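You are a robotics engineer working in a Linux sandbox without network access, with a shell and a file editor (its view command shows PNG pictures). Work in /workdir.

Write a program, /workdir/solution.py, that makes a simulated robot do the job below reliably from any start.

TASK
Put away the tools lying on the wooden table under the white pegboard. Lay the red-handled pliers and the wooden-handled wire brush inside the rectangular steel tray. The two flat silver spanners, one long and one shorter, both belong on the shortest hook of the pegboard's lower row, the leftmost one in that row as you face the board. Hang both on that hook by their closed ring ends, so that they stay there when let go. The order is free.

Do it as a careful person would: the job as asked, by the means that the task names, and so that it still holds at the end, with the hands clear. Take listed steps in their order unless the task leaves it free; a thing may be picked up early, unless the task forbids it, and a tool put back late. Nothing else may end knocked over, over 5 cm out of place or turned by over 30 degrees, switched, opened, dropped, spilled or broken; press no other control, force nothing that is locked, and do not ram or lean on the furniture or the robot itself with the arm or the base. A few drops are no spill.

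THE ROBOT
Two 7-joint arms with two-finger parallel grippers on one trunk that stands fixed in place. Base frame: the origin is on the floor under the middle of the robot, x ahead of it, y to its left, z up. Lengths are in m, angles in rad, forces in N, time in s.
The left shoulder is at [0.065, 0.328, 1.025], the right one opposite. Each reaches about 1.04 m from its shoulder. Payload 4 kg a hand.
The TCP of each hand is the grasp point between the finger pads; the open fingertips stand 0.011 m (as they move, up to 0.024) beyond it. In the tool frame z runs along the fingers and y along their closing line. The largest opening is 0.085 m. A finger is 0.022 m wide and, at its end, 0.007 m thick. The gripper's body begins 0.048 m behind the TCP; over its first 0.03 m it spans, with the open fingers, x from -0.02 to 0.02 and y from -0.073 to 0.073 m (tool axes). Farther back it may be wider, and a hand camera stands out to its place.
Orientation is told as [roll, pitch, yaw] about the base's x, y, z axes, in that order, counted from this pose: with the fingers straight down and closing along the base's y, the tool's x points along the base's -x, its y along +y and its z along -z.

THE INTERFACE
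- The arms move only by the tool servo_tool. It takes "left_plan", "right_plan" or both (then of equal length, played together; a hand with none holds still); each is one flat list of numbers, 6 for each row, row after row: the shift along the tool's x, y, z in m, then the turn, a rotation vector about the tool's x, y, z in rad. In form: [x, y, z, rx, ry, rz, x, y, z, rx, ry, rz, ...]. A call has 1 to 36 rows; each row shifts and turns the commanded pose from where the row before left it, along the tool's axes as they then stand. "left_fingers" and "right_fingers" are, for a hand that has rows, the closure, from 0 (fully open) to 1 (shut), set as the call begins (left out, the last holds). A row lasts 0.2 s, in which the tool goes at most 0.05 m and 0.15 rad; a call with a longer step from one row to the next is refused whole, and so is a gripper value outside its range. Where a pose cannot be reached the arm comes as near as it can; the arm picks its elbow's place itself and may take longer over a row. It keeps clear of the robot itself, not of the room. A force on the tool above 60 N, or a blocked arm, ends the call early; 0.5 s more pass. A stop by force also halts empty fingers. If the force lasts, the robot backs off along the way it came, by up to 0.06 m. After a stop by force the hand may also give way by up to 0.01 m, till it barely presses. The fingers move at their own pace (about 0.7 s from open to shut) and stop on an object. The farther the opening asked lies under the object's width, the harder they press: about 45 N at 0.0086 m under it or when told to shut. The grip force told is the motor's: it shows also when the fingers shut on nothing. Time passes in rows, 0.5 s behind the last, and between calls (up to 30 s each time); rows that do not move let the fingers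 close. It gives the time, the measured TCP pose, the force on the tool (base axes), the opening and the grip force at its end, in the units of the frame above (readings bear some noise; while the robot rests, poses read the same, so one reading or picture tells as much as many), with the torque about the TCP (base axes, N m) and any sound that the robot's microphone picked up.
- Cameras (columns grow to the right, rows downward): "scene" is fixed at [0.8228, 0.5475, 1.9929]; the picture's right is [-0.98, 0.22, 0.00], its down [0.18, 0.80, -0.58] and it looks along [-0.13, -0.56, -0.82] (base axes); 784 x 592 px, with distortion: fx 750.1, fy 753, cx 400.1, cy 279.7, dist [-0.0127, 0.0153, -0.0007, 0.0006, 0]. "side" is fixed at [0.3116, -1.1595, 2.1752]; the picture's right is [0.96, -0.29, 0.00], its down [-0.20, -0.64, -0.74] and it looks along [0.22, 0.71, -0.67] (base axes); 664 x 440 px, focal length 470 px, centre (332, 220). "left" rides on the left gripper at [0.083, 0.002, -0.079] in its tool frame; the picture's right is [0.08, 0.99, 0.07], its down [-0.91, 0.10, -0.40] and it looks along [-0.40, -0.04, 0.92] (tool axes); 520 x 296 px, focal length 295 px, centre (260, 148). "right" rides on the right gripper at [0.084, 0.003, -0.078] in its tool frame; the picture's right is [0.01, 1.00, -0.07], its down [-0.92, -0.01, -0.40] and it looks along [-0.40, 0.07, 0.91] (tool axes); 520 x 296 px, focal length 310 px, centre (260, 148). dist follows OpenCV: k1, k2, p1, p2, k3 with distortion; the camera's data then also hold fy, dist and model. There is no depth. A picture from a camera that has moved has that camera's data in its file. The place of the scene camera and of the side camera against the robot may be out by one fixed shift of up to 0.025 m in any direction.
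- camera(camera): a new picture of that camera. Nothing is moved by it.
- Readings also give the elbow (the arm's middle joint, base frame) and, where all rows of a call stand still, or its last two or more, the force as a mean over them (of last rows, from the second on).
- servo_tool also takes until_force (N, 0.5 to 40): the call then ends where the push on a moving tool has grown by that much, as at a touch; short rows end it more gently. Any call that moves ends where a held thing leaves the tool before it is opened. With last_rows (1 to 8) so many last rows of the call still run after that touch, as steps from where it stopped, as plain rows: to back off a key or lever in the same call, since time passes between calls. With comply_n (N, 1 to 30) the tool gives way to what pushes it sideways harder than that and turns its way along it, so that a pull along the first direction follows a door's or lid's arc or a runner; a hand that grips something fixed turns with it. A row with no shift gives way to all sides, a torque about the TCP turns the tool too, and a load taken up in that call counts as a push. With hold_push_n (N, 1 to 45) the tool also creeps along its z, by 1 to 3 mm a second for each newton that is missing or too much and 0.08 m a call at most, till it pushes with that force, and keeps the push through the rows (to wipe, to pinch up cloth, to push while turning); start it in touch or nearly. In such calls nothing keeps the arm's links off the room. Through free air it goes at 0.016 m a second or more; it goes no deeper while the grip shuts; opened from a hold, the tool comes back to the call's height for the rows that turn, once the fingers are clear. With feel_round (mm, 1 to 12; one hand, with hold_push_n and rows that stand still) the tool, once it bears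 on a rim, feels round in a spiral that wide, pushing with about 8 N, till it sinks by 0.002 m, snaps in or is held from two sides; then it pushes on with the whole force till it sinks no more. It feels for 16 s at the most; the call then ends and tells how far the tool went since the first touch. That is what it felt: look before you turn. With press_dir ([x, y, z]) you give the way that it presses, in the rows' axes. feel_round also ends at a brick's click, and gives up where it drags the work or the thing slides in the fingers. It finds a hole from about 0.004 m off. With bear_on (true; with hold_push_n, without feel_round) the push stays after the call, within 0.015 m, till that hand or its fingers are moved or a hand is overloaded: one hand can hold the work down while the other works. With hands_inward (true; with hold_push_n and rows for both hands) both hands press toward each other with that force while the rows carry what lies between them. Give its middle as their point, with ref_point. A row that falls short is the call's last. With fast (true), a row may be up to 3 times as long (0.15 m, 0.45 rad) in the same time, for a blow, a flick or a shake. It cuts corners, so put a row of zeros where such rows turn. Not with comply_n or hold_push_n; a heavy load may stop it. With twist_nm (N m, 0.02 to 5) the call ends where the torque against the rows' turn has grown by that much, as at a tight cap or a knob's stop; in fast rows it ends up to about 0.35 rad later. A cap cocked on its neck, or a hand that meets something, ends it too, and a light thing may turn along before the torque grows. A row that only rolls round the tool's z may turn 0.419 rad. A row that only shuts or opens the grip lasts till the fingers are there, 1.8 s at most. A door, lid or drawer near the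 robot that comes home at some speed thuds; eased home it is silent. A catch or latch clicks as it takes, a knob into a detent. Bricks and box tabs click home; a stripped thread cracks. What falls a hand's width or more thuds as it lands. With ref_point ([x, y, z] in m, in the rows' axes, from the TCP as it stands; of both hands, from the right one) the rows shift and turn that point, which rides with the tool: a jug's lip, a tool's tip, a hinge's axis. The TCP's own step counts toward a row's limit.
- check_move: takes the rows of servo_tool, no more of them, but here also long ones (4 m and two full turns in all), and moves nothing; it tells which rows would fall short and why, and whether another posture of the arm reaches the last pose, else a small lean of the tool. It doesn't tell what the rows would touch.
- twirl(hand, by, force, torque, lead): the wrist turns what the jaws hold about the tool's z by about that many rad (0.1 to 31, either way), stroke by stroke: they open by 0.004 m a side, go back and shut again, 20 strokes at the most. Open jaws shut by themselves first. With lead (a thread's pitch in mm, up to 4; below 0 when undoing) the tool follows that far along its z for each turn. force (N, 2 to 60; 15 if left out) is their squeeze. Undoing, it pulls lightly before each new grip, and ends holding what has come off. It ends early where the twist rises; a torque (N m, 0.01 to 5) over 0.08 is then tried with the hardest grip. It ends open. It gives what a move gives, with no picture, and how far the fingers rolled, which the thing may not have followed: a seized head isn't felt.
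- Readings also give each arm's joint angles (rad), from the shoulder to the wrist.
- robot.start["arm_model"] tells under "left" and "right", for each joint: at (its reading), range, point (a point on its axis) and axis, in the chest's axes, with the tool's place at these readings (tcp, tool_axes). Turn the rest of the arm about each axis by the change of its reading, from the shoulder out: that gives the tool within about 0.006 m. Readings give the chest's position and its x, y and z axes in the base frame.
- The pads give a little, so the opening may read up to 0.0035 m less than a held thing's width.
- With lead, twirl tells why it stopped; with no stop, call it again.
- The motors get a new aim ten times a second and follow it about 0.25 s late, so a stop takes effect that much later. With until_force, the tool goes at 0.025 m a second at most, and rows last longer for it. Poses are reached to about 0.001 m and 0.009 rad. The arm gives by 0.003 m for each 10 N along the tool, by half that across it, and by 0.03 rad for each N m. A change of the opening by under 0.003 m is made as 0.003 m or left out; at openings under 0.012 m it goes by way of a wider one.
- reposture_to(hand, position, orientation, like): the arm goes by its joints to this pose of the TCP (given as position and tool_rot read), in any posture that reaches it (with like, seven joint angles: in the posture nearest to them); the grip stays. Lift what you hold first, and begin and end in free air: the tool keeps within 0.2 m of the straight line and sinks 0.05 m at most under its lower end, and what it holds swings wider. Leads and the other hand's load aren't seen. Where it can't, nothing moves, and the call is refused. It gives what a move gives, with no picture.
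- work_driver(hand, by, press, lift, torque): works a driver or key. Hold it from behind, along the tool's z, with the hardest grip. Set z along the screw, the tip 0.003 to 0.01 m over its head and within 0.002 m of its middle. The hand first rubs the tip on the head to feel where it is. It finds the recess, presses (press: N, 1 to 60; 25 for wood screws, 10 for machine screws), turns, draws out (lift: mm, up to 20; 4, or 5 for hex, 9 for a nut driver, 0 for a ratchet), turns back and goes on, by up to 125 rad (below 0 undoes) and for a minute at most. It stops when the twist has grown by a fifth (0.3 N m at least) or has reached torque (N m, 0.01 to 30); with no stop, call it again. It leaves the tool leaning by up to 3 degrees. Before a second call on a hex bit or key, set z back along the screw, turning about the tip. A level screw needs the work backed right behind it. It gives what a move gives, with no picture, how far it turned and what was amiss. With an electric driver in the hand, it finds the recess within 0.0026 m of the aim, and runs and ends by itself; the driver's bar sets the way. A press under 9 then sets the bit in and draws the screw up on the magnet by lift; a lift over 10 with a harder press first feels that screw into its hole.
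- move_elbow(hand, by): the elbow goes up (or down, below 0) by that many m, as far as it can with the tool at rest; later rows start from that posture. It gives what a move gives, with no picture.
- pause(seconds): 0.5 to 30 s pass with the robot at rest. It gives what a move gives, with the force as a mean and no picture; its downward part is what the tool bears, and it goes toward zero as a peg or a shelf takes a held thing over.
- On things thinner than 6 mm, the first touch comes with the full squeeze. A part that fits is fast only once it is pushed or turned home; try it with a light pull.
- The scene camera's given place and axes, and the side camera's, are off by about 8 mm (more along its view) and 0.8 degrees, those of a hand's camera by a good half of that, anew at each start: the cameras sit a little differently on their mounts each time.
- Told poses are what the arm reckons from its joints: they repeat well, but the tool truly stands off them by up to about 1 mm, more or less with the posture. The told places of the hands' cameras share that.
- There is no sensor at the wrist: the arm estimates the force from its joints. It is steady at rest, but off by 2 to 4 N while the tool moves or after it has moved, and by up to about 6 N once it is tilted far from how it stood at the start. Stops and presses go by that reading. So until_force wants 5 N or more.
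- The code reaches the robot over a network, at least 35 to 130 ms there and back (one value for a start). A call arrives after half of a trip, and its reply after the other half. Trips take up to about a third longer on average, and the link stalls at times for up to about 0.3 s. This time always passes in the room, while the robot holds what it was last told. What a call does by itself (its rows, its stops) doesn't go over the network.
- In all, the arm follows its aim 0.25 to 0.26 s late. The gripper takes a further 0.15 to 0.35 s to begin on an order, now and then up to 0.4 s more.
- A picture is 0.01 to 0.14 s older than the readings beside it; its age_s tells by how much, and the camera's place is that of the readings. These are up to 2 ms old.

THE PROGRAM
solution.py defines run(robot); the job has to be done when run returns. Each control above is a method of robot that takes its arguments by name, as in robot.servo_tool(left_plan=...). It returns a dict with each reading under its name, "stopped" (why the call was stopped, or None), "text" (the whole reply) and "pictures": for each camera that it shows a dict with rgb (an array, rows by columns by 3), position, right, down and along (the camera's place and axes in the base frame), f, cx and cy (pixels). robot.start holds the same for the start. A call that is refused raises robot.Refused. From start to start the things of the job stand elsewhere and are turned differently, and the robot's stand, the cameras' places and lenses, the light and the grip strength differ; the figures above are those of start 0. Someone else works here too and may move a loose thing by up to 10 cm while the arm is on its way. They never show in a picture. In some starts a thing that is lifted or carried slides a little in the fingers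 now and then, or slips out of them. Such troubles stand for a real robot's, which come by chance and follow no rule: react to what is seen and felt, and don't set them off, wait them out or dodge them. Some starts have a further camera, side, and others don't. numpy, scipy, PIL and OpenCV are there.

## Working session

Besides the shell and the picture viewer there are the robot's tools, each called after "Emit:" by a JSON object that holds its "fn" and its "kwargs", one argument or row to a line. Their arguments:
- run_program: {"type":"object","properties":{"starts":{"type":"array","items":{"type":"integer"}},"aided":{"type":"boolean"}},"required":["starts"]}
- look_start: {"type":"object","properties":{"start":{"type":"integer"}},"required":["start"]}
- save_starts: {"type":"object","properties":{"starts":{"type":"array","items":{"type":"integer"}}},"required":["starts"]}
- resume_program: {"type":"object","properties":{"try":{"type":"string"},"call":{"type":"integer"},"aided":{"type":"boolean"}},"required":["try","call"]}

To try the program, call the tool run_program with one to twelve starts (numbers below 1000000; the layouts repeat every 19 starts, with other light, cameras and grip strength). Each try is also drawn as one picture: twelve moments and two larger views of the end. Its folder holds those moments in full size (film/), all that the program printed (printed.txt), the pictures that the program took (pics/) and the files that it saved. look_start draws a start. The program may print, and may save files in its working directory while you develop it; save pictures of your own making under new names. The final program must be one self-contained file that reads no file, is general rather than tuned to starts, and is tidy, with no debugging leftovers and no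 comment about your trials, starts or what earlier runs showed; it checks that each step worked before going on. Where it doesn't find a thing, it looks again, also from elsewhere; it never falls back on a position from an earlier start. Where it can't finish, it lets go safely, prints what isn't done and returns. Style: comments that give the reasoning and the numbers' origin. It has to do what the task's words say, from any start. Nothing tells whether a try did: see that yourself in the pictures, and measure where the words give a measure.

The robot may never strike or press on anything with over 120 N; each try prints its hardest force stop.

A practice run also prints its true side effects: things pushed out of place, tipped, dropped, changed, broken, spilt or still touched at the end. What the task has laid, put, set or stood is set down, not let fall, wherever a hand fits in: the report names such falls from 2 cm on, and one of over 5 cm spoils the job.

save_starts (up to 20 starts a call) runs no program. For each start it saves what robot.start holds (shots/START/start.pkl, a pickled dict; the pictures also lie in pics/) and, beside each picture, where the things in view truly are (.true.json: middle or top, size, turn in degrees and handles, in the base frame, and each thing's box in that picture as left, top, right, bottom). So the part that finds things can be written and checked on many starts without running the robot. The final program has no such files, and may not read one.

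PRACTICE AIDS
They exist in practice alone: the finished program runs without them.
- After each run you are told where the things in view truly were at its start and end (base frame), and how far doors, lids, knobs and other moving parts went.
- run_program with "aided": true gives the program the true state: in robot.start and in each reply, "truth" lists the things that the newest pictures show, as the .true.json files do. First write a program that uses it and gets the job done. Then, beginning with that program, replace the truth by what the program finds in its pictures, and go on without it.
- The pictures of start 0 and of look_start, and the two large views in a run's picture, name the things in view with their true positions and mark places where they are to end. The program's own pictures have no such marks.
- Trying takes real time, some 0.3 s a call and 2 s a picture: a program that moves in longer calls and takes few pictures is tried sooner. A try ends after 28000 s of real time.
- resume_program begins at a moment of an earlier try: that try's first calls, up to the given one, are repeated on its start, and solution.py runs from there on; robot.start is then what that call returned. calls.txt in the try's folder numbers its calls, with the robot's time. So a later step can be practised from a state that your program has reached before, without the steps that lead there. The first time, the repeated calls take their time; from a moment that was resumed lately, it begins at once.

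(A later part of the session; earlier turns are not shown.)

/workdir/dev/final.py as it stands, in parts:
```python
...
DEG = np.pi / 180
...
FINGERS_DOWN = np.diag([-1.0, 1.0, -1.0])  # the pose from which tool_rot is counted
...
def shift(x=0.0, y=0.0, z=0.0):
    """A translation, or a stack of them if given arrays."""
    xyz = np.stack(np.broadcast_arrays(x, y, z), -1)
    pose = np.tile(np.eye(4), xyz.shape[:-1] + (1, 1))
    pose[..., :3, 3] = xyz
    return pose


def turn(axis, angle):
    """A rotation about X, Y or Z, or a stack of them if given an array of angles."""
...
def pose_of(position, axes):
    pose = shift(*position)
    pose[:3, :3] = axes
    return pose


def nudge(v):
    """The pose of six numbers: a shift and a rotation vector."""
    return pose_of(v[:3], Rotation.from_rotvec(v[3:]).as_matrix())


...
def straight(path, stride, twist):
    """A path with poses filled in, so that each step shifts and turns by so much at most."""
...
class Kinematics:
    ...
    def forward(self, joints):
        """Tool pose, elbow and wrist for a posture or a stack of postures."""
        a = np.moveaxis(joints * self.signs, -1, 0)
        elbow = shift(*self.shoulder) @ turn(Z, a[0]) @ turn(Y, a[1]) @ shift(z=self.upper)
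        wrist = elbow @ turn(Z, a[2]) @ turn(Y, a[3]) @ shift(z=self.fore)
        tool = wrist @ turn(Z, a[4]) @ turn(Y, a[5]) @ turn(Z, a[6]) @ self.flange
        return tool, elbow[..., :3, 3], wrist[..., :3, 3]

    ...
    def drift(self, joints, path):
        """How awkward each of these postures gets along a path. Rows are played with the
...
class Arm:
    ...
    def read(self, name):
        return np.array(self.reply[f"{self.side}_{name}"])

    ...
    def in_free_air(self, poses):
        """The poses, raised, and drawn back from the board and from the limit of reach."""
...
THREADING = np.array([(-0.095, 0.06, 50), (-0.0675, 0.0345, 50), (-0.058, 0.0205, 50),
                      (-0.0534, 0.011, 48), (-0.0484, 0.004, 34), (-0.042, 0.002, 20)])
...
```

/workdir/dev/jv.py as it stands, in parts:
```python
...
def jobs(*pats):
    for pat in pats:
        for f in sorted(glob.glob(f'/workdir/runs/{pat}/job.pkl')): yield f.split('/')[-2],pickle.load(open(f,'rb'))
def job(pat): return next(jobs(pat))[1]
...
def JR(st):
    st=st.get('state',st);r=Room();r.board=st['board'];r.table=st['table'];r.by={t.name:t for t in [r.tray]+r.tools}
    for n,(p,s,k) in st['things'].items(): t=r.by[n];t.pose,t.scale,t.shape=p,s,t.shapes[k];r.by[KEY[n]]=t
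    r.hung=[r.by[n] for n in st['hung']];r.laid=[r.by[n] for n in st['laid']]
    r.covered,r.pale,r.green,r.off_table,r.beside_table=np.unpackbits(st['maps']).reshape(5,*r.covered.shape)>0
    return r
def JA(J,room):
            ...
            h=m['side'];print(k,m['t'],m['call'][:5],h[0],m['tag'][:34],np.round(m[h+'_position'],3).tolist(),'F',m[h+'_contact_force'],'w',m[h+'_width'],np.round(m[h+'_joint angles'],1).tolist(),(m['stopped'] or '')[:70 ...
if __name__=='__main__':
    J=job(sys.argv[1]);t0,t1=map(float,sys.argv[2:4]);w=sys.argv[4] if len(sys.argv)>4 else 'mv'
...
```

View /workdir/runs/031_start120/film.png

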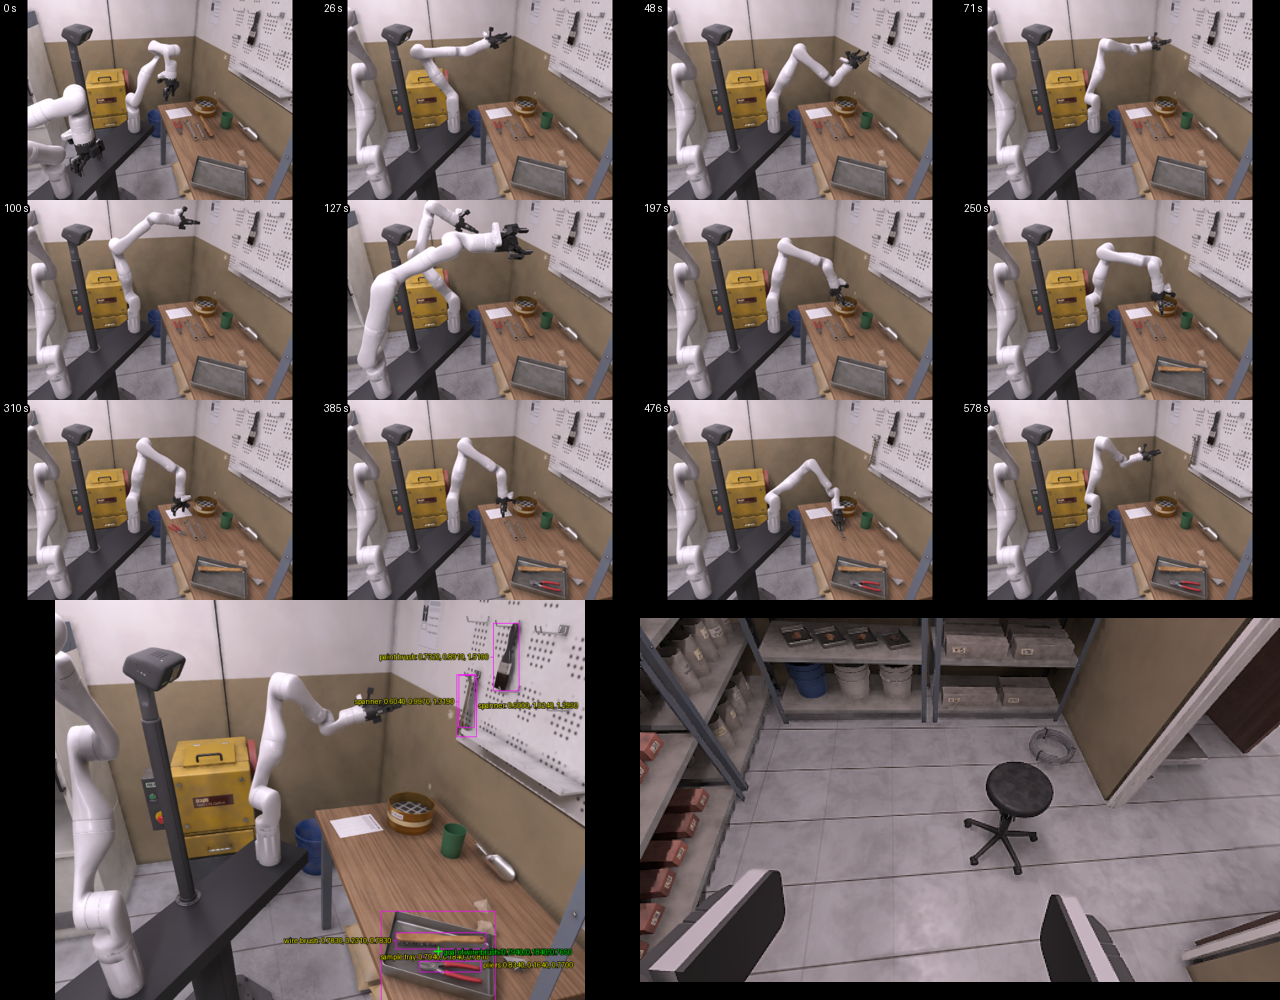

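```bash
cd /workdir/dev; cat > q1.py <<'E'
from jv import *
for name,J in jobs('031_*','027_*','026_*'):
    room=JR(J['end']);arms={a.side:a for a in JA(J,room)}
    low=[]
    for m in J['moves']:
        if 'refused' in m or m['call']=='camera': continue
        h=m['side'];q=np.array(m[h+'_joint angles']);e=arms[h].kin.forward(q)[1]
        low.append((e[2]-room.table,m['t'],m['tag'][:30],q.round(1),e.round(2)))
    b=min(low,key=lambda x:x[0]);print(name,'elbow over table %.2f'%b[0],*b[1:])
    for m in J['moves']:
        if 'refused' not in m and m['call']!='camera' and m['tag'].startswith(('move hang','move let_go hang')):
            h=m['side'];print('     ',m['t'],m['tag'][:18],np.round(m[h+'_joint angles'],2))
E
python q1.py; python -c "
from jv import *
J=job('031_start120');print(J['moves'][239].keys());print(J['start']['arm_model']['left']['range'])"
```

```text
031_start114 elbow over table 0.35 555.7 move thread hang [-0.1  1.4 -1.   0.5  0.7 -0.9  0.4] [0.47 0.35 1.11]
      376.2 move hang [-0.25  0.68 -0.91  0.87 -1.64 -0.5   2.18]
      389.9 move let_go hang [-0.05  1.36 -0.92  0.41  0.59 -0.78  0.37]
      391.9 move let_go hang [-0.21  1.3  -0.95  0.9   0.5  -1.08  0.53]
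      545.9 move hang [-0.23  0.67 -0.86  0.93 -1.43 -0.43  1.94]
      558.2 move let_go hang [-0.06  1.36 -0.97  0.48  0.66 -0.88  0.4 ]
      560.2 move let_go hang [-0.2   1.33 -0.99  0.91  0.6  -1.14  0.56]
031_start115 elbow over table 0.36 302.4 move let_go lay [-0.4  1.3 -0.5  0.7 -0.3  0.6  1.5] [ 0.44 -0.48  1.13]
      462.9 move hang [ 0.58  0.17  0.44  1.51 -1.58 -0.82  1.46]
      474.5 move let_go hang [ 0.27  0.86  0.6   1.56 -0.68 -1.42  0.12]
      476.2 move let_go hang [ 0.35  0.88  0.57  1.74 -0.74 -1.59  0.06]
      556.4 move hang [ 0.38  0.22  0.15  1.44 -1.55 -0.91  1.48]
      567.7 move let_go hang [ 0.22  0.81  0.38  1.56 -0.64 -1.52  0.28]
      569.5 move let_go hang [ 0.28  0.83  0.35  1.73 -0.69 -1.7   0.22]
031_start116 elbow over table 0.34 248.5 move lower lay [-0.   1.4 -0.6  0.6 -0.   0.6  1.3] [0.47 0.33 1.09]
      456.6 move hang [-0.72  0.18  0.07  1.49 -0.28 -0.05  0.26]
      470.2 move let_go hang [-0.9   0.89 -0.2   1.36  0.08 -1.38  0.12]
      472.0 move let_go hang [-0.91  0.88 -0.19  1.6   0.08 -1.6   0.13]
      679.0 move hang [-0.34  0.22  0.52  1.39 -0.79  0.09  0.69]
      690.5 move let_go hang [-1.03  0.86 -0.51  1.42  0.15 -1.32  0.36]
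      692.3 move let_go hang [-1.05  0.84 -0.5   1.67  0.16 -1.55  0.36]
031_start117 elbow over table 0.33 223.8 move reach_down [-0.   1.4 -0.7  0.5 -0.1  1.2  1.6] [ 0.48 -0.35  1.08]
      401.9 move hang [ 0.11  0.46  0.03  1.17 -1.26 -0.17  1.24]
      414.9 move let_go hang [-0.05  1.3  -0.38  0.53  0.18 -1.01  0.26]
      416.9 move let_go hang [-0.1   1.21 -0.39  0.93  0.17 -1.31  0.3 ]
      556.4 move hang [ 0.11  0.5  -0.03  1.05 -1.72 -0.21  1.74]
      568.0 move let_go hang [-0.01  1.18 -0.29  0.7   0.07 -1.07  0.29]
      569.9 move let_go hang [-0.04  1.11 -0.3   1.05  0.07 -1.34  0.3 ]
031_start118 elbow over table 0.36 274.3 move reach_down [ 0.8  1.4  0.1  0.5  0.6  0.8 -1.2] [ 0.35 -0.04  1.12]
      421.0 move hang [ 0.25  0.12  0.14  1.6  -1.46 -0.8   1.37]
      432.7 move let_go hang [ 0.04  0.81  0.34  1.59 -0.53 -1.55  0.18]
      434.4 move let_go hang [ 0.1   0.83  0.31  1.77 -0.58 -1.74  0.13]
      488.7 move hang [ 0.29  0.16  0.15  1.52 -1.51 -0.83  1.43]
      499.6 move let_go hang [ 0.1   0.78  0.31  1.61 -0.56 -1.56  0.24]
      501.3 move let_go hang [ 0.16  0.81  0.28  1.78 -0.62 -1.74  0.19]
031_start119 elbow over table 0.39 414.7 move lower lay [ 0.3  1.3  0.   0.6  0.   0.7 -0.1] [ 0.44 -0.21  1.15]
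      483.5 move hang [ 0.05  0.15  0.38  1.59 -1.29 -0.45  1.19]
      495.6 move let_go hang [-0.26  0.9   0.33  1.42 -0.39 -1.46  0.05]
      498.1 move let_go hang [-0.22  0.91  0.31  1.62 -0.43 -1.66  0.01]
      595.1 move hang [-0.01  0.19  0.27  1.52 -1.37 -0.48  1.3 ]
      606.1 move let_go hang [-0.25  0.86  0.25  1.45 -0.37 -1.48  0.13]
      607.9 move let_go hang [-0.21  0.87  0.23  1.66 -0.4  -1.69  0.09]
031_start120 elbow over table 0.05 517.2 move let_go hang [-0.9  2.1 -3.1  1.5  2.9  0.2  0.1] [0.28 0.62 0.81]
      426.1 move hang [-1.24  0.33 -0.25  1.28  1.72 -0.24 -1.64]
      438.8 move let_go hang [-0.97  0.99  0.02  1.09  0.16 -1.25 -0.22]
      441.4 move let_go hang [-0.99  0.96  0.02  1.35  0.17 -1.48 -0.2 ]
      503.5 move hang [-1.39  0.36 -0.59  1.31  1.82 -0.04 -1.65]
      515.2 move let_go hang [-0.92  1.95 -3.06  1.2   2.85  0.08  0.11]
      517.2 move let_go hang [-0.93  2.1  -3.07  1.46  2.89  0.17  0.08]
031_start121 elbow over table 0.30 557.6 move swing travel look_in_spac [ 1.8  1.5  1.9  1.9  1.7 -1.1 -3. ] [-0.01  0.08  1.07]
      451.5 move hang [ 0.15  0.49  0.02  1.08 -1.66 -0.2   1.64]
      466.2 move let_go hang [ 0.04  1.36 -0.28  0.35  0.09 -0.91  0.25]
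      468.7 move let_go hang [-0.01  1.23 -0.3   0.84  0.08 -1.25  0.28]
      629.5 move hang [-0.12  0.66 -0.79  0.8  -1.66 -0.58  2.16]
      641.5 move let_go hang [-0.03  1.24 -0.65  0.61  0.25 -0.93  0.48]
      644.0 move let_go hang [-0.11  1.16 -0.65  1.    0.22 -1.22  0.52]
031_start122 elbow over table 0.37 243.0 move lower lay [-0.   1.3 -0.6  0.8  0.3  0.5  0.5] [0.47 0.34 1.13]
      338.2 move hang [-0.66  0.16  0.26  1.54  0.82 -0.18 -0.84]
      351.7 move let_go hang [-0.6   0.93  0.46  1.35 -0.17 -1.41 -0.31]
      354.3 move let_go hang [-0.58  0.93  0.45  1.58 -0.18 -1.63 -0.33]
      406.0 move hang [-0.8   0.18 -0.02  1.48 -0.05 -0.08  0.05]
      417.2 move let_go hang [-0.8   0.83 -0.03  1.42  0.   -1.43  0.01]
      419.0 move let_go hang [-0.8   0.83 -0.03  1.65  0.   -1.65  0.01]
031_start123 elbow over table 0.34 384.4 move let_go hang [ 0.4  1.4  1.5  1.2 -0.6 -0.9 -1. ] [0.44 0.18 1.1 ]
      369.0 move hang [ 0.38  0.69  1.35  0.93  1.6  -0.69 -2.38]
      381.9 move let_go hang [ 0.23  1.35  1.51  0.82 -0.73 -0.68 -0.82]
      384.4 move let_go hang [ 0.38  1.38  1.51  1.19 -0.64 -0.89 -0.97]
      447.6 move hang [-0.13  0.48 -0.08  1.05 -2.28 -0.08  2.32]
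      461.0 move let_go hang [-0.33  1.27 -0.92  0.72  0.57 -0.98  0.42]
      462.8 move let_go hang [-0.44  1.24 -0.92  1.07  0.54 -1.22  0.52]
031_start124 elbow over table 0.37 287.0 move lower lay [ 0.3  1.3  0.1  0.6  0.6  0.7 -1.2] [ 0.45 -0.2   1.13]
      405.7 move hang [ 0.51  0.12  0.53  1.62 -1.45 -0.65  1.34]
      418.4 move let_go hang [ 0.12  0.9   0.58  1.54 -0.58 -1.46  0.  ]
      420.1 move let_go hang [ 0.18  0.92  0.55  1.73 -0.64 -1.64 -0.05]
      475.1 move hang [ 0.1   0.18  0.04  1.35 -1.86 -0.75  1.8 ]
      486.1 move let_go hang [ 0.01  0.69  0.2   1.62 -0.5  -1.38  0.3 ]
      488.0 move let_go hang [ 0.07  0.68  0.18  1.82 -0.55 -1.58  0.26]
031_start125 elbow over table 0.40 150.5 move swing travel calibrate ca [ 1.2  1.2  0.   0.5 -0.6 -1.   0.6] [ 0.21 -0.04  1.16]
      407.5 move hang [ 0.13  0.63 -0.05  0.73  1.31  0.92 -1.22]
      420.6 move let_go hang [ 0.07  1.14  0.39  0.74  2.33  1.04 -2.54]
      422.4 move let_go hang [ 0.17  1.08  0.4   1.04  2.36  1.24 -2.67]
      561.1 move hang [ 0.06  0.74 -0.14  0.32  1.05  1.06 -0.8 ]
      573.1 move let_go hang [ 0.12  0.95  0.4   0.94  2.29  0.94 -2.53]
      575.7 move let_go hang [ 0.22  0.88  0.4   1.23  2.33  1.13 -2.64]
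027_start1 elbow over table 0.35 617.7 move feel_down reach_down [ 0.2  1.4 -0.1  0.6 -0.1  0.4  0.3] [ 0.46 -0.24  1.11]
      812.7 move hang [ 0.38  0.16  0.21  1.44 -1.68 -0.84  1.6 ]
      824.4 move let_go hang [ 0.17  0.76  0.37  1.59 -0.59 -1.43  0.26]
      826.2 move let_go hang [ 0.23  0.77  0.35  1.78 -0.65 -1.62  0.2 ]
      903.5 move hang [ 0.32  0.26  0.09  1.27 -1.74 -0.95  1.67]
      913.9 move let_go hang [ 0.24  0.74  0.36  1.53 -0.7  -1.4   0.35]
      915.6 move let_go hang [ 0.32  0.74  0.33  1.71 -0.75 -1.58  0.3 ]
027_start12 elbow over table 0.40 136.2 move travel calibrate calibrat [ 0.5  1.2 -0.1  0.5  0.5 -0.9 -0.5] [ 0.41 -0.14  1.17]
      540.2 move hang [ 0.46  0.1   0.38  1.61 -1.5  -0.79  1.39]
      553.4 move let_go hang [ 0.14  0.85  0.51  1.59 -0.61 -1.49  0.07]
      555.3 move let_go hang [ 0.2   0.88  0.48  1.77 -0.67 -1.67  0.01]
      613.0 move hang [ 0.37  0.16  0.27  1.5  -1.54 -0.79  1.46]
      625.0 move let_go hang [ 0.16  0.8   0.46  1.59 -0.59 -1.5   0.16]
      626.9 move let_go hang [ 0.22  0.82  0.43  1.77 -0.66 -1.68  0.11]
027_start14 elbow over table 0.36 412.8 move thread hang [ 0.1  1.4 -0.6  0.4  0.2 -0.9  0.5] [0.47 0.3  1.11]
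      401.6 move hang [-0.08  0.65 -0.8   0.94 -1.4  -0.66  1.9 ]
      414.7 move let_go hang [ 0.06  1.35 -0.61  0.42  0.22 -0.89  0.52]
      417.2 move let_go hang [-0.03  1.25 -0.62  0.88  0.2  -1.22  0.57]
      492.8 move hang [ 0.11  0.72 -0.66  0.62 -1.74 -0.74  2.22]
      504.4 move let_go hang [ 0.15  1.18 -0.3   0.6  -0.17 -0.91  0.54]
      506.9 move let_go hang [ 0.13  1.07 -0.3   1.01 -0.16 -1.2   0.49]
027_start17 elbow over table 0.36 237.6 move feel_down reach_down [-0.1  1.3 -0.6  0.8 -0.2  0.9  1.5] [0.47 0.36 1.13]
      443.9 move hang [-0.28  0.44 -0.14  1.16  0.92 -0.04 -0.86]
      456.5 move let_go hang [-0.04  1.25  0.54  0.6  -0.34 -0.99 -0.26]
      458.4 move let_go hang [ 0.04  1.18  0.54  1.   -0.3  -1.27 -0.33]
      506.7 move hang [-0.18  0.48 -0.09  1.05 -2.38 -0.07  2.41]
      519.4 move let_go hang [-0.37  1.28 -0.97  0.72  0.61 -0.96  0.4 ]
      521.2 move let_go hang [-0.48  1.26 -0.97  1.06  0.57 -1.2   0.51]
027_start18 elbow over table 0.38 585.4 move thread hang [-0.2  1.3 -0.7  0.5  0.5 -0.9  0.2] [0.46 0.41 1.13]
      575.6 move hang [-0.01  0.48  0.08  1.1  -0.92 -0.    0.87]
      587.3 move let_go hang [-0.2   1.31 -0.69  0.54  0.46 -0.94  0.25]
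      589.9 move let_go hang [-0.3   1.24 -0.7   0.94  0.43 -1.22  0.35]
027_start20 elbow over table 0.35 1219.1 move feel_down reach_down [-0.3  1.3 -0.6  0.6 -0.   1.5  1.9] [ 0.45 -0.46  1.12]
      892.6 move hang [ 0.61  0.17  0.48  1.53 -1.54 -0.81  1.41]
      904.7 move let_go hang [ 0.28  0.88  0.63  1.55 -0.69 -1.43  0.09]
      906.5 move let_go hang [ 0.35  0.91  0.6   1.72 -0.76 -1.6   0.04]
      987.4 move hang [ 0.38  0.21  0.16  1.46 -1.54 -0.89  1.46]
      998.5 move let_go hang [ 0.19  0.8   0.35  1.55 -0.62 -1.52  0.29]
      1000.5 move let_go hang [ 0.26  0.83  0.32  1.72 -0.68 -1.71  0.24]
027_start21 elbow over table 0.35 252.3 move let_go lay [ 0.   1.4 -0.4  0.6 -0.3  0.7  1.5] [0.47 0.32 1.1 ]
      384.3 move hang [ 1.54 -0.26  2.12  1.44 -1.9  -0.25  2.12]
      396.3 move let_go hang [ 1.78 -1.13  1.99  1.44  0.44 -1.15  0.75]
      398.2 move let_go hang [ 1.7  -1.14  2.    1.69  0.47 -1.34  0.8 ]
      501.9 move hang [-0.77  0.19 -0.07  1.53 -0.6  -0.18  0.61]
      513.0 move let_go hang [-0.89  0.91 -0.27  1.39  0.09 -1.47  0.2 ]
      514.7 move let_go hang [-0.9   0.91 -0.26  1.61  0.09 -1.7   0.21]
027_start23 elbow over table 0.37 347.9 move lower lay [-0.4  1.3 -0.3  0.6 -0.6  0.9  1.5] [ 0.44 -0.49  1.13]
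      489.8 move hang [ 0.32  0.12  0.22  1.58 -1.48 -0.79  1.4 ]
      501.7 move let_go hang [ 0.08  0.82  0.39  1.59 -0.55 -1.53  0.15]
      504.2 move let_go hang [ 0.13  0.85  0.36  1.76 -0.61 -1.72  0.1 ]
      556.1 move hang [ 0.27  0.17  0.13  1.53 -1.49 -0.84  1.41]
      567.1 move let_go hang [ 0.08  0.79  0.29  1.61 -0.55 -1.57  0.25]
      569.6 move let_go hang [ 0.13  0.82  0.26  1.78 -0.6  -1.77  0.19]
027_start5 elbow over table 0.38 712.9 move lower lay [ 0.3  1.3 -0.   0.7  0.8  0.6 -1.1] [ 0.45 -0.21  1.14]
      831.1 move hang [-0.09  0.16  0.2   1.57 -1.33 -0.51  1.25]
      843.0 move let_go hang [-0.33  0.88  0.18  1.41 -0.34 -1.48  0.13]
      845.5 move let_go hang [-0.3   0.89  0.16  1.62 -0.36 -1.69  0.09]
      939.6 move hang [ 0.    0.18  0.28  1.51 -1.45 -0.47  1.36]
      950.3 move let_go hang [-0.23  0.84  0.26  1.48 -0.38 -1.47  0.13]
      952.8 move let_go hang [-0.19  0.85  0.25  1.68 -0.42 -1.67  0.09]
027_start6 elbow over table 0.38 130.8 move swing travel calibrate ca [ 0.6  1.3  0.1  0.5  0.3 -1.  -0.6] [ 0.39 -0.1   1.14]
      362.9 move hang [-0.84  0.32  0.31  1.35  1.31 -0.37 -1.41]
      374.4 move let_go hang [-0.77  1.04  0.44  1.07 -0.11 -1.26 -0.44]
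      376.3 move let_go hang [-0.75  1.01  0.43  1.34 -0.11 -1.5  -0.45]
      436.9 move hang [-1.07  0.36 -0.08  1.16  1.95 -0.28 -1.91]
      448.4 move let_go hang [-0.92  0.89  0.08  1.18  0.15 -1.23 -0.23]
      450.9 move let_go hang [-0.94  0.85  0.08  1.45  0.15 -1.45 -0.2 ]
027_start7 elbow over table 0.35 479.3 move let_go hang [ 0.   1.4 -0.2  0.3  0.1 -0.9  0.2] [0.47 0.31 1.11]
      465.1 move hang [ 0.1   0.53 -0.07  1.   -1.8  -0.23  1.84]
      479.3 move let_go hang [ 0.05  1.36 -0.24  0.3   0.06 -0.86  0.23]
      481.8 move let_go hang [ 0.    1.21 -0.25  0.82  0.05 -1.22  0.25]
      560.4 move hang [ 0.2   0.56  0.04  0.93 -1.9  -0.26  1.89]
      572.1 move let_go hang [ 0.11  1.24 -0.04  0.51 -0.15 -0.96  0.23]
      574.0 move let_go hang [ 0.12  1.13 -0.04  0.93 -0.13 -1.27  0.2 ]
027_start8 elbow over table 0.37 235.1 move lower lay [-0.   1.3 -0.6  0.8  0.3  0.5  0.5] [0.47 0.34 1.13]
      361.5 move hang [-1.02  0.16 -0.19  1.5   0.87 -0.06 -0.84]
      374.3 move let_go hang [-0.63  0.89  0.39  1.39 -0.13 -1.39 -0.27]
      376.9 move let_go hang [-0.61  0.89  0.38  1.62 -0.14 -1.61 -0.28]
      510.2 move hang [-0.84  0.17 -0.09  1.52 -0.51 -0.12  0.5 ]
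      522.2 move let_go hang [-0.96  0.88 -0.32  1.42  0.11 -1.46  0.17]
      524.0 move let_go hang [-0.96  0.88 -0.32  1.65  0.12 -1.68  0.18]
026_start1 elbow over table 0.35 641.3 move lower lay [-0.2  1.3 -0.1  0.6 -0.6  0.6  1.5] [ 0.46 -0.42  1.12]
      455.2 move hang [ 0.48  0.15  0.34  1.46 -1.7  -0.79  1.61]
      468.3 move let_go hang [ 0.23  0.78  0.5   1.61 -0.61 -1.4   0.19]
      470.1 move let_go hang [ 0.3   0.79  0.47  1.8  -0.66 -1.58  0.14]
      526.9 move hang [ 0.17  0.27 -0.05  1.13 -1.93 -0.96  1.93]
      537.9 move let_go hang [ 0.14  0.62  0.18  1.59 -0.64 -1.32  0.48]
      539.6 move let_go hang [ 0.22  0.6   0.16  1.78 -0.68 -1.5   0.44]
026_start10 elbow over table 0.35 250.8 move lower lay [ 0.3  1.3  0.1  0.6  0.5  0.7 -1. ] [ 0.45 -0.22  1.12]
      869.4 move hang [ 0.3   0.12  0.28  1.62 -1.41 -0.72  1.3 ]
      881.8 move let_go hang [ 0.05  0.88  0.43  1.52 -0.55 -1.5   0.07]
      884.4 move let_go hang [ 0.1   0.9   0.41  1.71 -0.6  -1.69  0.02]
      937.0 move hang [ 0.07  0.19  0.01  1.34 -1.84 -0.74  1.8 ]
      949.1 move let_go hang [-0.02  0.69  0.17  1.61 -0.49 -1.39  0.31]
      950.9 move let_go hang [ 0.04  0.69  0.15  1.82 -0.53 -1.59  0.27]
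026_start11 elbow over table 0.39 531.8 move thread hang [ 0.1  1.3  0.4  0.5  2.2  1.  -2.5] [ 0.46 -0.31  1.16]
      522.4 move hang [ 0.19  0.69  0.03  0.67  1.35  0.95 -1.31]
      534.3 move let_go hang [ 0.06  1.24  0.44  0.5   2.19  1.03 -2.48]
      536.1 move let_go hang [ 0.18  1.17  0.46  0.86  2.24  1.23 -2.64]
      609.8 move hang [ 0.15  0.57  0.05  0.91  1.46  0.82 -1.45]
      621.5 move let_go hang [ 0.06  1.13  0.4   0.82  2.4   1.17 -2.64]
      623.3 move let_go hang [ 0.15  1.09  0.4   1.08  2.4   1.36 -2.74]
026_start12 elbow over table 0.40 249.8 move lower lay [-0.2  1.2 -0.1  0.7 -0.4  0.8  0.8] [ 0.45 -0.39  1.17]
      622.8 move hang [ 0.35  0.12  0.25  1.6  -1.46 -0.82  1.35]
      625.3 move hang [ 0.39  0.07  0.22  1.52 -1.63 -0.88  1.57]
      628.7 move hang [ 0.34  0.11  0.24  1.54 -1.6  -0.8   1.5 ]
      641.5 move let_go hang [ 0.1   0.78  0.41  1.61 -0.58 -1.47  0.14]
      643.4 move let_go hang [ 0.16  0.8   0.38  1.79 -0.63 -1.66  0.09]
026_start13 elbow over table 0.37 359.4 move thread hang [-0.   1.3 -0.4  0.4  0.2 -0.9  0.2] [0.47 0.34 1.13]
      347.4 move hang [ 0.33  0.52  0.52  1.08 -1.5   0.12  1.25]
      361.2 move let_go hang [-0.02  1.31 -0.36  0.43  0.23 -0.92  0.17]
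      363.1 move let_go hang [-0.09  1.2  -0.38  0.89  0.21 -1.24  0.23]
      439.9 move hang [ 0.42  0.53  0.59  1.08 -1.43  0.08  1.13]
      452.6 move let_go hang [-0.04  1.23 -0.45  0.64  0.22 -1.04  0.29]
      454.5 move let_go hang [-0.09  1.16 -0.46  1.    0.21 -1.32  0.32]
026_start14 elbow over table 0.37 453.6 move let_go hang [ 0.2  1.3  0.1  0.4 -0.3 -0.9  0.3] [0.46 0.25 1.13]
      438.8 move hang [ 0.3   0.53  0.05  1.02 -1.8  -0.36  1.77]
      453.6 move let_go hang [ 0.19  1.33  0.11  0.4  -0.34 -0.9   0.31]
      456.1 move let_go hang [ 0.23  1.2   0.11  0.87 -0.3  -1.23  0.22]
      534.0 move hang [ 0.12  0.68 -0.54  0.71 -1.77 -0.67  2.14]
      545.5 move let_go hang [ 0.16  1.17 -0.22  0.64 -0.19 -0.93  0.5 ]
      547.4 move let_go hang [ 0.15  1.06 -0.22  1.03 -0.18 -1.21  0.45]
026_start15 elbow over table 0.35 1753.1 move lower lay [ 0.1  1.3 -0.2  0.5  0.   0.5  0.2] [ 0.47 -0.29  1.12]
      1075.5 move hang [ 0.25  0.12  0.42  1.45 -1.83 -0.56  1.76]
      1087.0 move let_go hang [ 0.    0.76  0.51  1.58 -0.48 -1.32  0.06]
      1089.5 move let_go hang [ 0.06  0.76  0.49  1.8  -0.52 -1.52  0.02]
      1184.1 move hang [ 0.06  0.16  0.2   1.34 -1.95 -0.61  1.92]
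      1196.1 move let_go hang [-0.08  0.66  0.28  1.63 -0.43 -1.34  0.23]
      1198.6 move let_go hang [-0.02  0.65  0.27  1.85 -0.46 -1.54  0.2 ]
026_start16 elbow over table 0.41 370.6 move lower lay [-0.1  1.2 -0.2  0.7 -0.1  0.7  0.6] [ 0.45 -0.37  1.18]
      495.0 move hang [ 0.42  0.16  0.29  1.52 -1.54 -0.81  1.44]
      507.5 move let_go hang [ 0.17  0.83  0.45  1.54 -0.61 -1.48  0.18]
      509.5 move let_go hang [ 0.23  0.85  0.42  1.72 -0.66 -1.66  0.12]
      586.5 move hang [ 0.18  0.25 -0.03  1.2  -1.86 -0.93  1.83]
      598.0 move let_go hang [ 0.13  0.66  0.19  1.58 -0.61 -1.37  0.43]
      599.8 move let_go hang [ 0.2   0.65  0.17  1.78 -0.66 -1.55  0.38]
026_start3 elbow over table 0.31 540.8 move feel_down pick_up [ 0.1  1.5 -0.6  0.4 -0.2  1.2  1.6] [ 0.48 -0.31  1.07]
      634.1 move hang [ 0.1   0.5   0.    1.1  -1.43 -0.18  1.42]
      647.2 move let_go hang [-0.04  1.29 -0.37  0.52  0.16 -0.98  0.26]
      649.8 move let_go hang [-0.09  1.2  -0.38  0.92  0.15 -1.28  0.3 ]
      748.5 move hang [ 0.15  0.5   0.03  1.07 -1.6  -0.19  1.6 ]
      760.2 move let_go hang [-0.01  1.2  -0.3   0.69  0.09 -1.08  0.3 ]
      762.1 move let_go hang [-0.04  1.13 -0.31  1.04  0.08 -1.35  0.32]
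026_start4 elbow over table 0.41 236.8 move lower lay [-0.3  1.2 -0.1  0.7 -0.4  0.8  1.1] [ 0.44 -0.43  1.17]
      442.2 move hang [ 0.37  0.12  0.29  1.62 -1.44 -0.78  1.34]
      453.7 move let_go hang [ 0.1   0.84  0.46  1.58 -0.57 -1.52  0.11]
      455.5 move let_go hang [ 0.16  0.87  0.44  1.76 -0.63 -1.7   0.05]
      506.3 move hang [ 0.38  0.17  0.28  1.56 -1.47 -0.81  1.36]
      517.6 move let_go hang [ 0.14  0.83  0.41  1.59 -0.59 -1.54  0.18]
      519.3 move let_go hang [ 0.2   0.86  0.38  1.76 -0.65 -1.73  0.12]
026_start7 elbow over table 0.36 494.2 move let_go hang [ 0.   1.3 -0.3  0.4  0.1 -0.9  0.3] [0.47 0.32 1.12]
      482.5 move hang [ 0.13  0.51  0.01  1.04 -1.68 -0.18  1.68]
      494.2 move let_go hang [ 0.02  1.33 -0.33  0.36  0.13 -0.88  0.26]
      496.1 move let_go hang [-0.04  1.2  -0.34  0.86  0.12 -1.23  0.3 ]
      572.1 move hang [ 0.15  0.55 -0.06  0.95 -1.78 -0.27  1.82]
      584.2 move let_go hang [ 0.08  1.26 -0.16  0.5  -0.04 -0.99  0.26]
      586.7 move let_go hang [ 0.07  1.15 -0.17  0.92 -0.04 -1.3   0.26]
026_start9 elbow over table 0.31 485.0 move let_go hang [-0.5  1.4 -1.4  1.1  0.8 -1.1  0.8] [0.42 0.53 1.08]
      399.9 move hang [-0.13  0.46  0.    1.11  2.59 -0.02 -2.59]
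      413.9 move let_go hang [ 0.09  1.29  0.93  0.62 -0.63 -0.91 -0.36]
      415.8 move let_go hang [ 0.21  1.25  0.93  1.01 -0.57 -1.16 -0.49]
      470.6 move hang [-0.6   0.71 -1.22  1.06 -1.21 -0.54  1.92]
      482.4 move let_go hang [-0.38  1.4  -1.36  0.74  0.87 -0.88  0.61]
      485.0 move let_go hang [-0.51  1.44 -1.35  1.07  0.82 -1.07  0.76]
dict_keys(['stopped', 't', 'left_position', 'left_tool_rot', 'left_contact_force', 'left_torque', 'left_width', 'left_finger_force', 'left_joint angles', 'left_elbow', 'right_position', 'right_tool_rot', 'right_contact_force', 'right_torque', 'right_width', 'right_finger_force', 'right_joint angles', 'right_elbow', "left joints allow a turn about the tool's z of", 'chest position', 'chest axes', 'call', 'tag', 'args', 'side'])
[[-3.05433, 3.05433], [-2.19911, 2.19911], [-3.05433, 3.05433], [0.03491, 2.53073], [-3.05433, 3.05433], [-2.04204, 2.04204], [-3.05433, 3.05433]]
```

```bash
cd /workdir/dev; cat > q2.py <<'E'
from jv import *
def pose_m(m):
    h=m['side'];return pose_of(m[h+'_position'],Rotation.from_euler('xyz',m[h+'_tool_rot']).as_matrix()@FINGERS_DOWN)
def sim(kin,joints,path):
    out=[joints]
    for pose in straight(path,0.005,0.02):
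        tools=kin.forward(joints[:,None]+1e-6*np.eye(8,7))[0].reshape(-1,8,16)
        slopes,error=(tools[:,:7]-tools[:,7:])/1e-6,pose.ravel()-tools[:,7]
        damped=slopes@slopes.swapaxes(1,2)+1e-4*np.eye(7)
        joints=joints+np.linalg.solve(damped,slopes@error[...,None])[...,0];out.append(joints)
    return np.array(out)
if __name__=='__main__':
  D=[]
  for name,J in jobs('031_*','027_*','026_*'):
    room=JR(J['end']);arms={a.side:a for a in JA(J,room)}
    M=[m for m in J['moves'] if 'refused' not in m and m['call']!='camera']
    for i,m in enumerate(M):
        if m['tag'].startswith('move thread') and M[i-1]['tag'].startswith('move hang'):
            h=m['side'];p=[pose_m(M[i-1])]
            for r in np.reshape(m['args'][h+'_plan'],(-1,6)): p.append(p[-1]@nudge(r))
            q=np.array(M[i-1][h+'_joint angles']);kin=arms[h].kin
            S=sim(kin,q[None],p)[:,0]
            k=i-1
            while M[k]['tag'].startswith('move hang'): k-=1
            j=k
            while not M[j]['tag'].startswith('move withdraw'): j-=1
            D.append((name,h,J['start']['arm_model'][h],J['start']['chest position'],np.array([pose_m(M[k-1]),pose_m(M[k])]+p[::4]+p[-1:]),np.array(M[j][h+'_joint angles'])))
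            err=np.abs(S[-1]-m[h+'_joint angles']).max()
            if abs(q[5])<0.3: print(name,q.round(2),'min|q6| %.2f'%np.abs(S[:,5]).min(),'pred',S[-1].round(1),'err %.2f'%err,'drift %.1f'%kin.drift(q[None],p)[0])
  pickle.dump(D,open('hangpaths.pkl','wb'))
E
python q2.py
```

```text
Traceback (most recent call last):
  File "/workdir/dev/q2.py", line 20, in <module>
    for r in np.reshape(m['args'][h+'_plan'],(-1,6)): p.append(p[-1]@nudge(r))
                        ~~~~~~~~~^^^^^^^^^^^
KeyError: 'left_plan'
```

```bash
cd /workdir/dev; cat shim.py; python -c "
from jv import *
J=job('031_start120');print(J['moves'][239]['args'])"
```

```text
# DEV SHIM
import pickle,sys,traceback
LOG=[];MOVES=[];JOBS=[]
NOTES=[];_print=print
def note(*a): NOTES.append(' '.join(map(str,a))+(' @%.0f '%JOBS[-1].busy.reply['t'] if a and str(a[0])[0]=='\n' else ' '))
def _quiet(*a): NOTES.append('<'+' '.join(map(str,a)).replace('Trying again: ','')+'> ')
def _tags():
    f=sys._getframe(2);o=[]
    while f and f.f_code.co_name!='run':
        if f.f_code.co_name not in('look_from','look_down','<listcomp>','do','put_away','bring_to','survey','g','c','_pick2'): o.append(f.f_code.co_name)
        f=f.f_back
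    return ' '.join(o)
def _state():
    r=JOBS[-1].room
    return dict(board=r.board,table=r.table,things={t.name:(t.pose,t.scale,t.shapes.index(t.shape)) for t in [r.tray]+r.tools},hung=[t.name for t in r.hung],laid=[t.name for t in r.laid],maps=np.packbits([r.covered,r.pale,r.green,r.off_table,r.beside_table]))
_vi=View.__init__
def _view(s,picture,arm,*w):
    _vi(s,picture,arm,*w)
    if JOBS: LOG.append(dict(picture,tag=_tags(),cam=arm.side,tool=arm.pose,width=float(arm.read('width')),E=arm.mount_error,white=arm.white,way=w,t=arm.reply['t'],state=_state(),q=arm.read('joint angles')))
View.__init__=_view
_ji=Job.__init__
class _Spy:
    def __init__(s,r): s.r=r;s.start=r.start;s.Refused=r.Refused
    def __getattr__(s,n):
        def f(**k):
            try: o=getattr(s.r,n)(**k)
            except s.r.Refused as e:
                MOVES.append(dict(call=n,tag=_tags(),refused=str(e)));note('REFUSED');raise
            MOVES.append(dict({a:b for a,b in o.items() if a not in('pictures','text','truth')},call=n,tag=_tags(),args={a:b for a,b in k.items() if 'plan' not in a},side=k.get('hand') or k.get('camera') or ('left' if 'left_plan' in k else 'right')))
            if o.get('stopped') and 'until_force' not in k: note('STOP@%.0f'%o['t'],'' if 'held thing' in o['stopped'] else o['stopped'][:90])
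            return o
        return f
def _job(s,robot): _ji(s,_Spy(robot));JOBS.append(s)
Job.__init__=_job
_run=run
def run(robot):
    globals()['print']=_quiet
    try: _run(robot)
    except Exception: _print(traceback.format_exc()[-700:])
    finally: open('notes.txt','w').write(''.join(NOTES)+'\n');_print(sum(n[0]=='<' for n in NOTES)-1,NOTES[-1]);pickle.dump(dict(views=LOG,moves=MOVES,end=_state(),start={k:v for k,v in robot.start.items() if k!='pictures'}),open('job.pkl','wb'))
{'until_force': 10}
```

```bash
cd /workdir/dev; python - <<'E'
s=open('q2.py').read()
s=s.replace("""            for r in np.reshape(m['args'][h+'_plan'],(-1,6)): p.append(p[-1]@nudge(r))
""","""            x,z,lean=np.vstack([THREADING,(-0.04 if any(d[0]==name for d in D) else -0.02,0.001,6)]).T
            W=room.board@shift(x,0,z)@turn(Y,(lean-90)*DEG);W=W@np.linalg.inv(W[1])@p[0];p=W[1:]
""").replace("np.array([pose_m(M[k-1]),pose_m(M[k])]+p[::4]+p[-1:])","np.array([arms[h].in_free_air(W[0]),W[0],*W])")
open('q2.py','w').write(s)
E
python q2.py
```

```text
031_start116 [-0.72  0.18  0.07  1.49 -0.28 -0.05  0.26] min|q6| 0.05 pred [-0.9  0.9 -0.1  1.4  0.  -1.4  0.1] err 0.06 drift 0.1
031_start116 [-0.34  0.22  0.52  1.39 -0.79  0.09  0.69] min|q6| 0.01 pred [-1.   0.8 -0.5  1.4  0.2 -1.3  0.3] err 0.02 drift 0.2
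031_start117 [ 0.11  0.46  0.03  1.17 -1.26 -0.17  1.24] min|q6| 0.17 pred [-0.1  1.3 -0.4  0.5  0.2 -1.   0.3] err 0.03 drift 0.2
031_start117 [ 0.11  0.5  -0.03  1.05 -1.72 -0.21  1.74] min|q6| 0.15 pred [-0.   1.2 -0.3  0.7  0.1 -1.1  0.3] err 0.04 drift 0.4
031_start120 [-1.24  0.33 -0.25  1.28  1.72 -0.24 -1.64] min|q6| 0.20 pred [-1.   1.  -0.   1.1  0.2 -1.2 -0.2] err 0.02 drift 0.5
031_start120 [-1.39  0.36 -0.59  1.31  1.82 -0.04 -1.65] min|q6| 0.01 pred [-1.4  1.5 -1.8  1.2  4.1  0.7 -2.3] err 2.24 drift 30.9
031_start121 [ 0.15  0.49  0.02  1.08 -1.66 -0.2   1.64] min|q6| 0.16 pred [ 0.   1.3 -0.3  0.4  0.1 -0.9  0.3] err 0.04 drift 0.4
031_start122 [-0.66  0.16  0.26  1.54  0.82 -0.18 -0.84] min|q6| 0.18 pred [-0.6  0.9  0.5  1.3 -0.2 -1.4 -0.3] err 0.05 drift 0.2
031_start122 [-0.8   0.18 -0.02  1.48 -0.05 -0.08  0.05] min|q6| 0.08 pred [-0.8  0.8 -0.   1.4  0.  -1.4  0. ] err 0.01 drift 0.1
031_start123 [-0.13  0.48 -0.08  1.05 -2.28 -0.08  2.32] min|q6| 0.01 pred [ 0.2  1.2  0.9  0.7 -3.7  1.   2.8] err 4.29 drift 19.2
027_start17 [-0.28  0.44 -0.14  1.16  0.92 -0.04 -0.86] min|q6| 0.04 pred [-0.   1.3  0.5  0.6 -0.3 -1.  -0.3] err 0.02 drift 0.1
027_start17 [-0.18  0.48 -0.09  1.05 -2.38 -0.07  2.41] min|q6| 0.01 pred [ 0.1  1.2  0.8  0.7 -3.6  1.   2.8] err 4.26 drift 16.9
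027_start18 [-0.01  0.48  0.08  1.1  -0.92 -0.    0.87] min|q6| 0.00 pred [-0.2  1.3 -0.7  0.5  0.5 -0.9  0.2] err 0.02 drift 0.2
027_start21 [ 1.54 -0.26  2.12  1.44 -1.9  -0.25  2.12] min|q6| 0.24 pred [ 1.8 -1.1  2.   1.4  0.4 -1.2  0.7] err 0.05 drift 2.2
027_start21 [-0.77  0.19 -0.07  1.53 -0.6  -0.18  0.61] min|q6| 0.18 pred [-0.9  0.9 -0.3  1.4  0.1 -1.5  0.2] err 0.01 drift 0.1
027_start6 [-1.07  0.36 -0.08  1.16  1.95 -0.28 -1.91] min|q6| 0.14 pred [-0.9  0.9  0.   1.2  0.2 -1.2 -0.2] err 0.05 drift 0.6
027_start7 [ 0.1   0.53 -0.07  1.   -1.8  -0.23  1.84] min|q6| 0.14 pred [ 0.   1.3 -0.3  0.3  0.1 -0.8  0.3] err 0.05 drift 0.5
027_start7 [ 0.2   0.56  0.04  0.93 -1.9  -0.26  1.89] min|q6| 0.07 pred [ 0.1  1.2 -0.   0.5 -0.2 -0.9  0.2] err 0.02 drift 0.5
027_start8 [-1.02  0.16 -0.19  1.5   0.87 -0.06 -0.84] min|q6| 0.06 pred [-0.6  0.9  0.4  1.4 -0.1 -1.4 -0.3] err 0.02 drift 0.2
027_start8 [-0.84  0.17 -0.09  1.52 -0.51 -0.12  0.5 ] min|q6| 0.12 pred [-1.   0.9 -0.3  1.4  0.1 -1.4  0.2] err 0.01 drift 0.1
026_start13 [ 0.33  0.52  0.52  1.08 -1.5   0.12  1.25] min|q6| 0.09 pred [ 0.2  1.4  1.3  0.4 -4.2  0.8  2.9] err 4.41 drift 35.6
026_start13 [ 0.42  0.53  0.59  1.08 -1.43  0.08  1.13] min|q6| 0.01 pred [-0.   1.2 -0.5  0.6  0.2 -1.   0.3] err 0.01 drift 0.4
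026_start3 [ 0.1   0.5   0.    1.1  -1.43 -0.18  1.42] min|q6| 0.18 pred [-0.   1.3 -0.4  0.5  0.2 -1.   0.3] err 0.04 drift 0.3
026_start3 [ 0.15  0.5   0.03  1.07 -1.6  -0.19  1.6 ] min|q6| 0.18 pred [-0.   1.2 -0.3  0.7  0.1 -1.1  0.3] err 0.03 drift 0.3
026_start7 [ 0.13  0.51  0.01  1.04 -1.68 -0.18  1.68] min|q6| 0.14 pred [ 0.   1.3 -0.3  0.4  0.1 -0.9  0.3] err 0.01 drift 0.4
026_start7 [ 0.15  0.55 -0.06  0.95 -1.78 -0.27  1.82] min|q6| 0.18 pred [ 0.1  1.2 -0.2  0.5 -0.  -1.   0.3] err 0.03 drift 0.4
026_start9 [-0.13  0.46  0.    1.11  2.59 -0.02 -2.59] min|q6| 0.00 pred [-0.3  1.2 -0.6  0.6  3.5  1.  -2.9] err 4.16 drift 14.7
```

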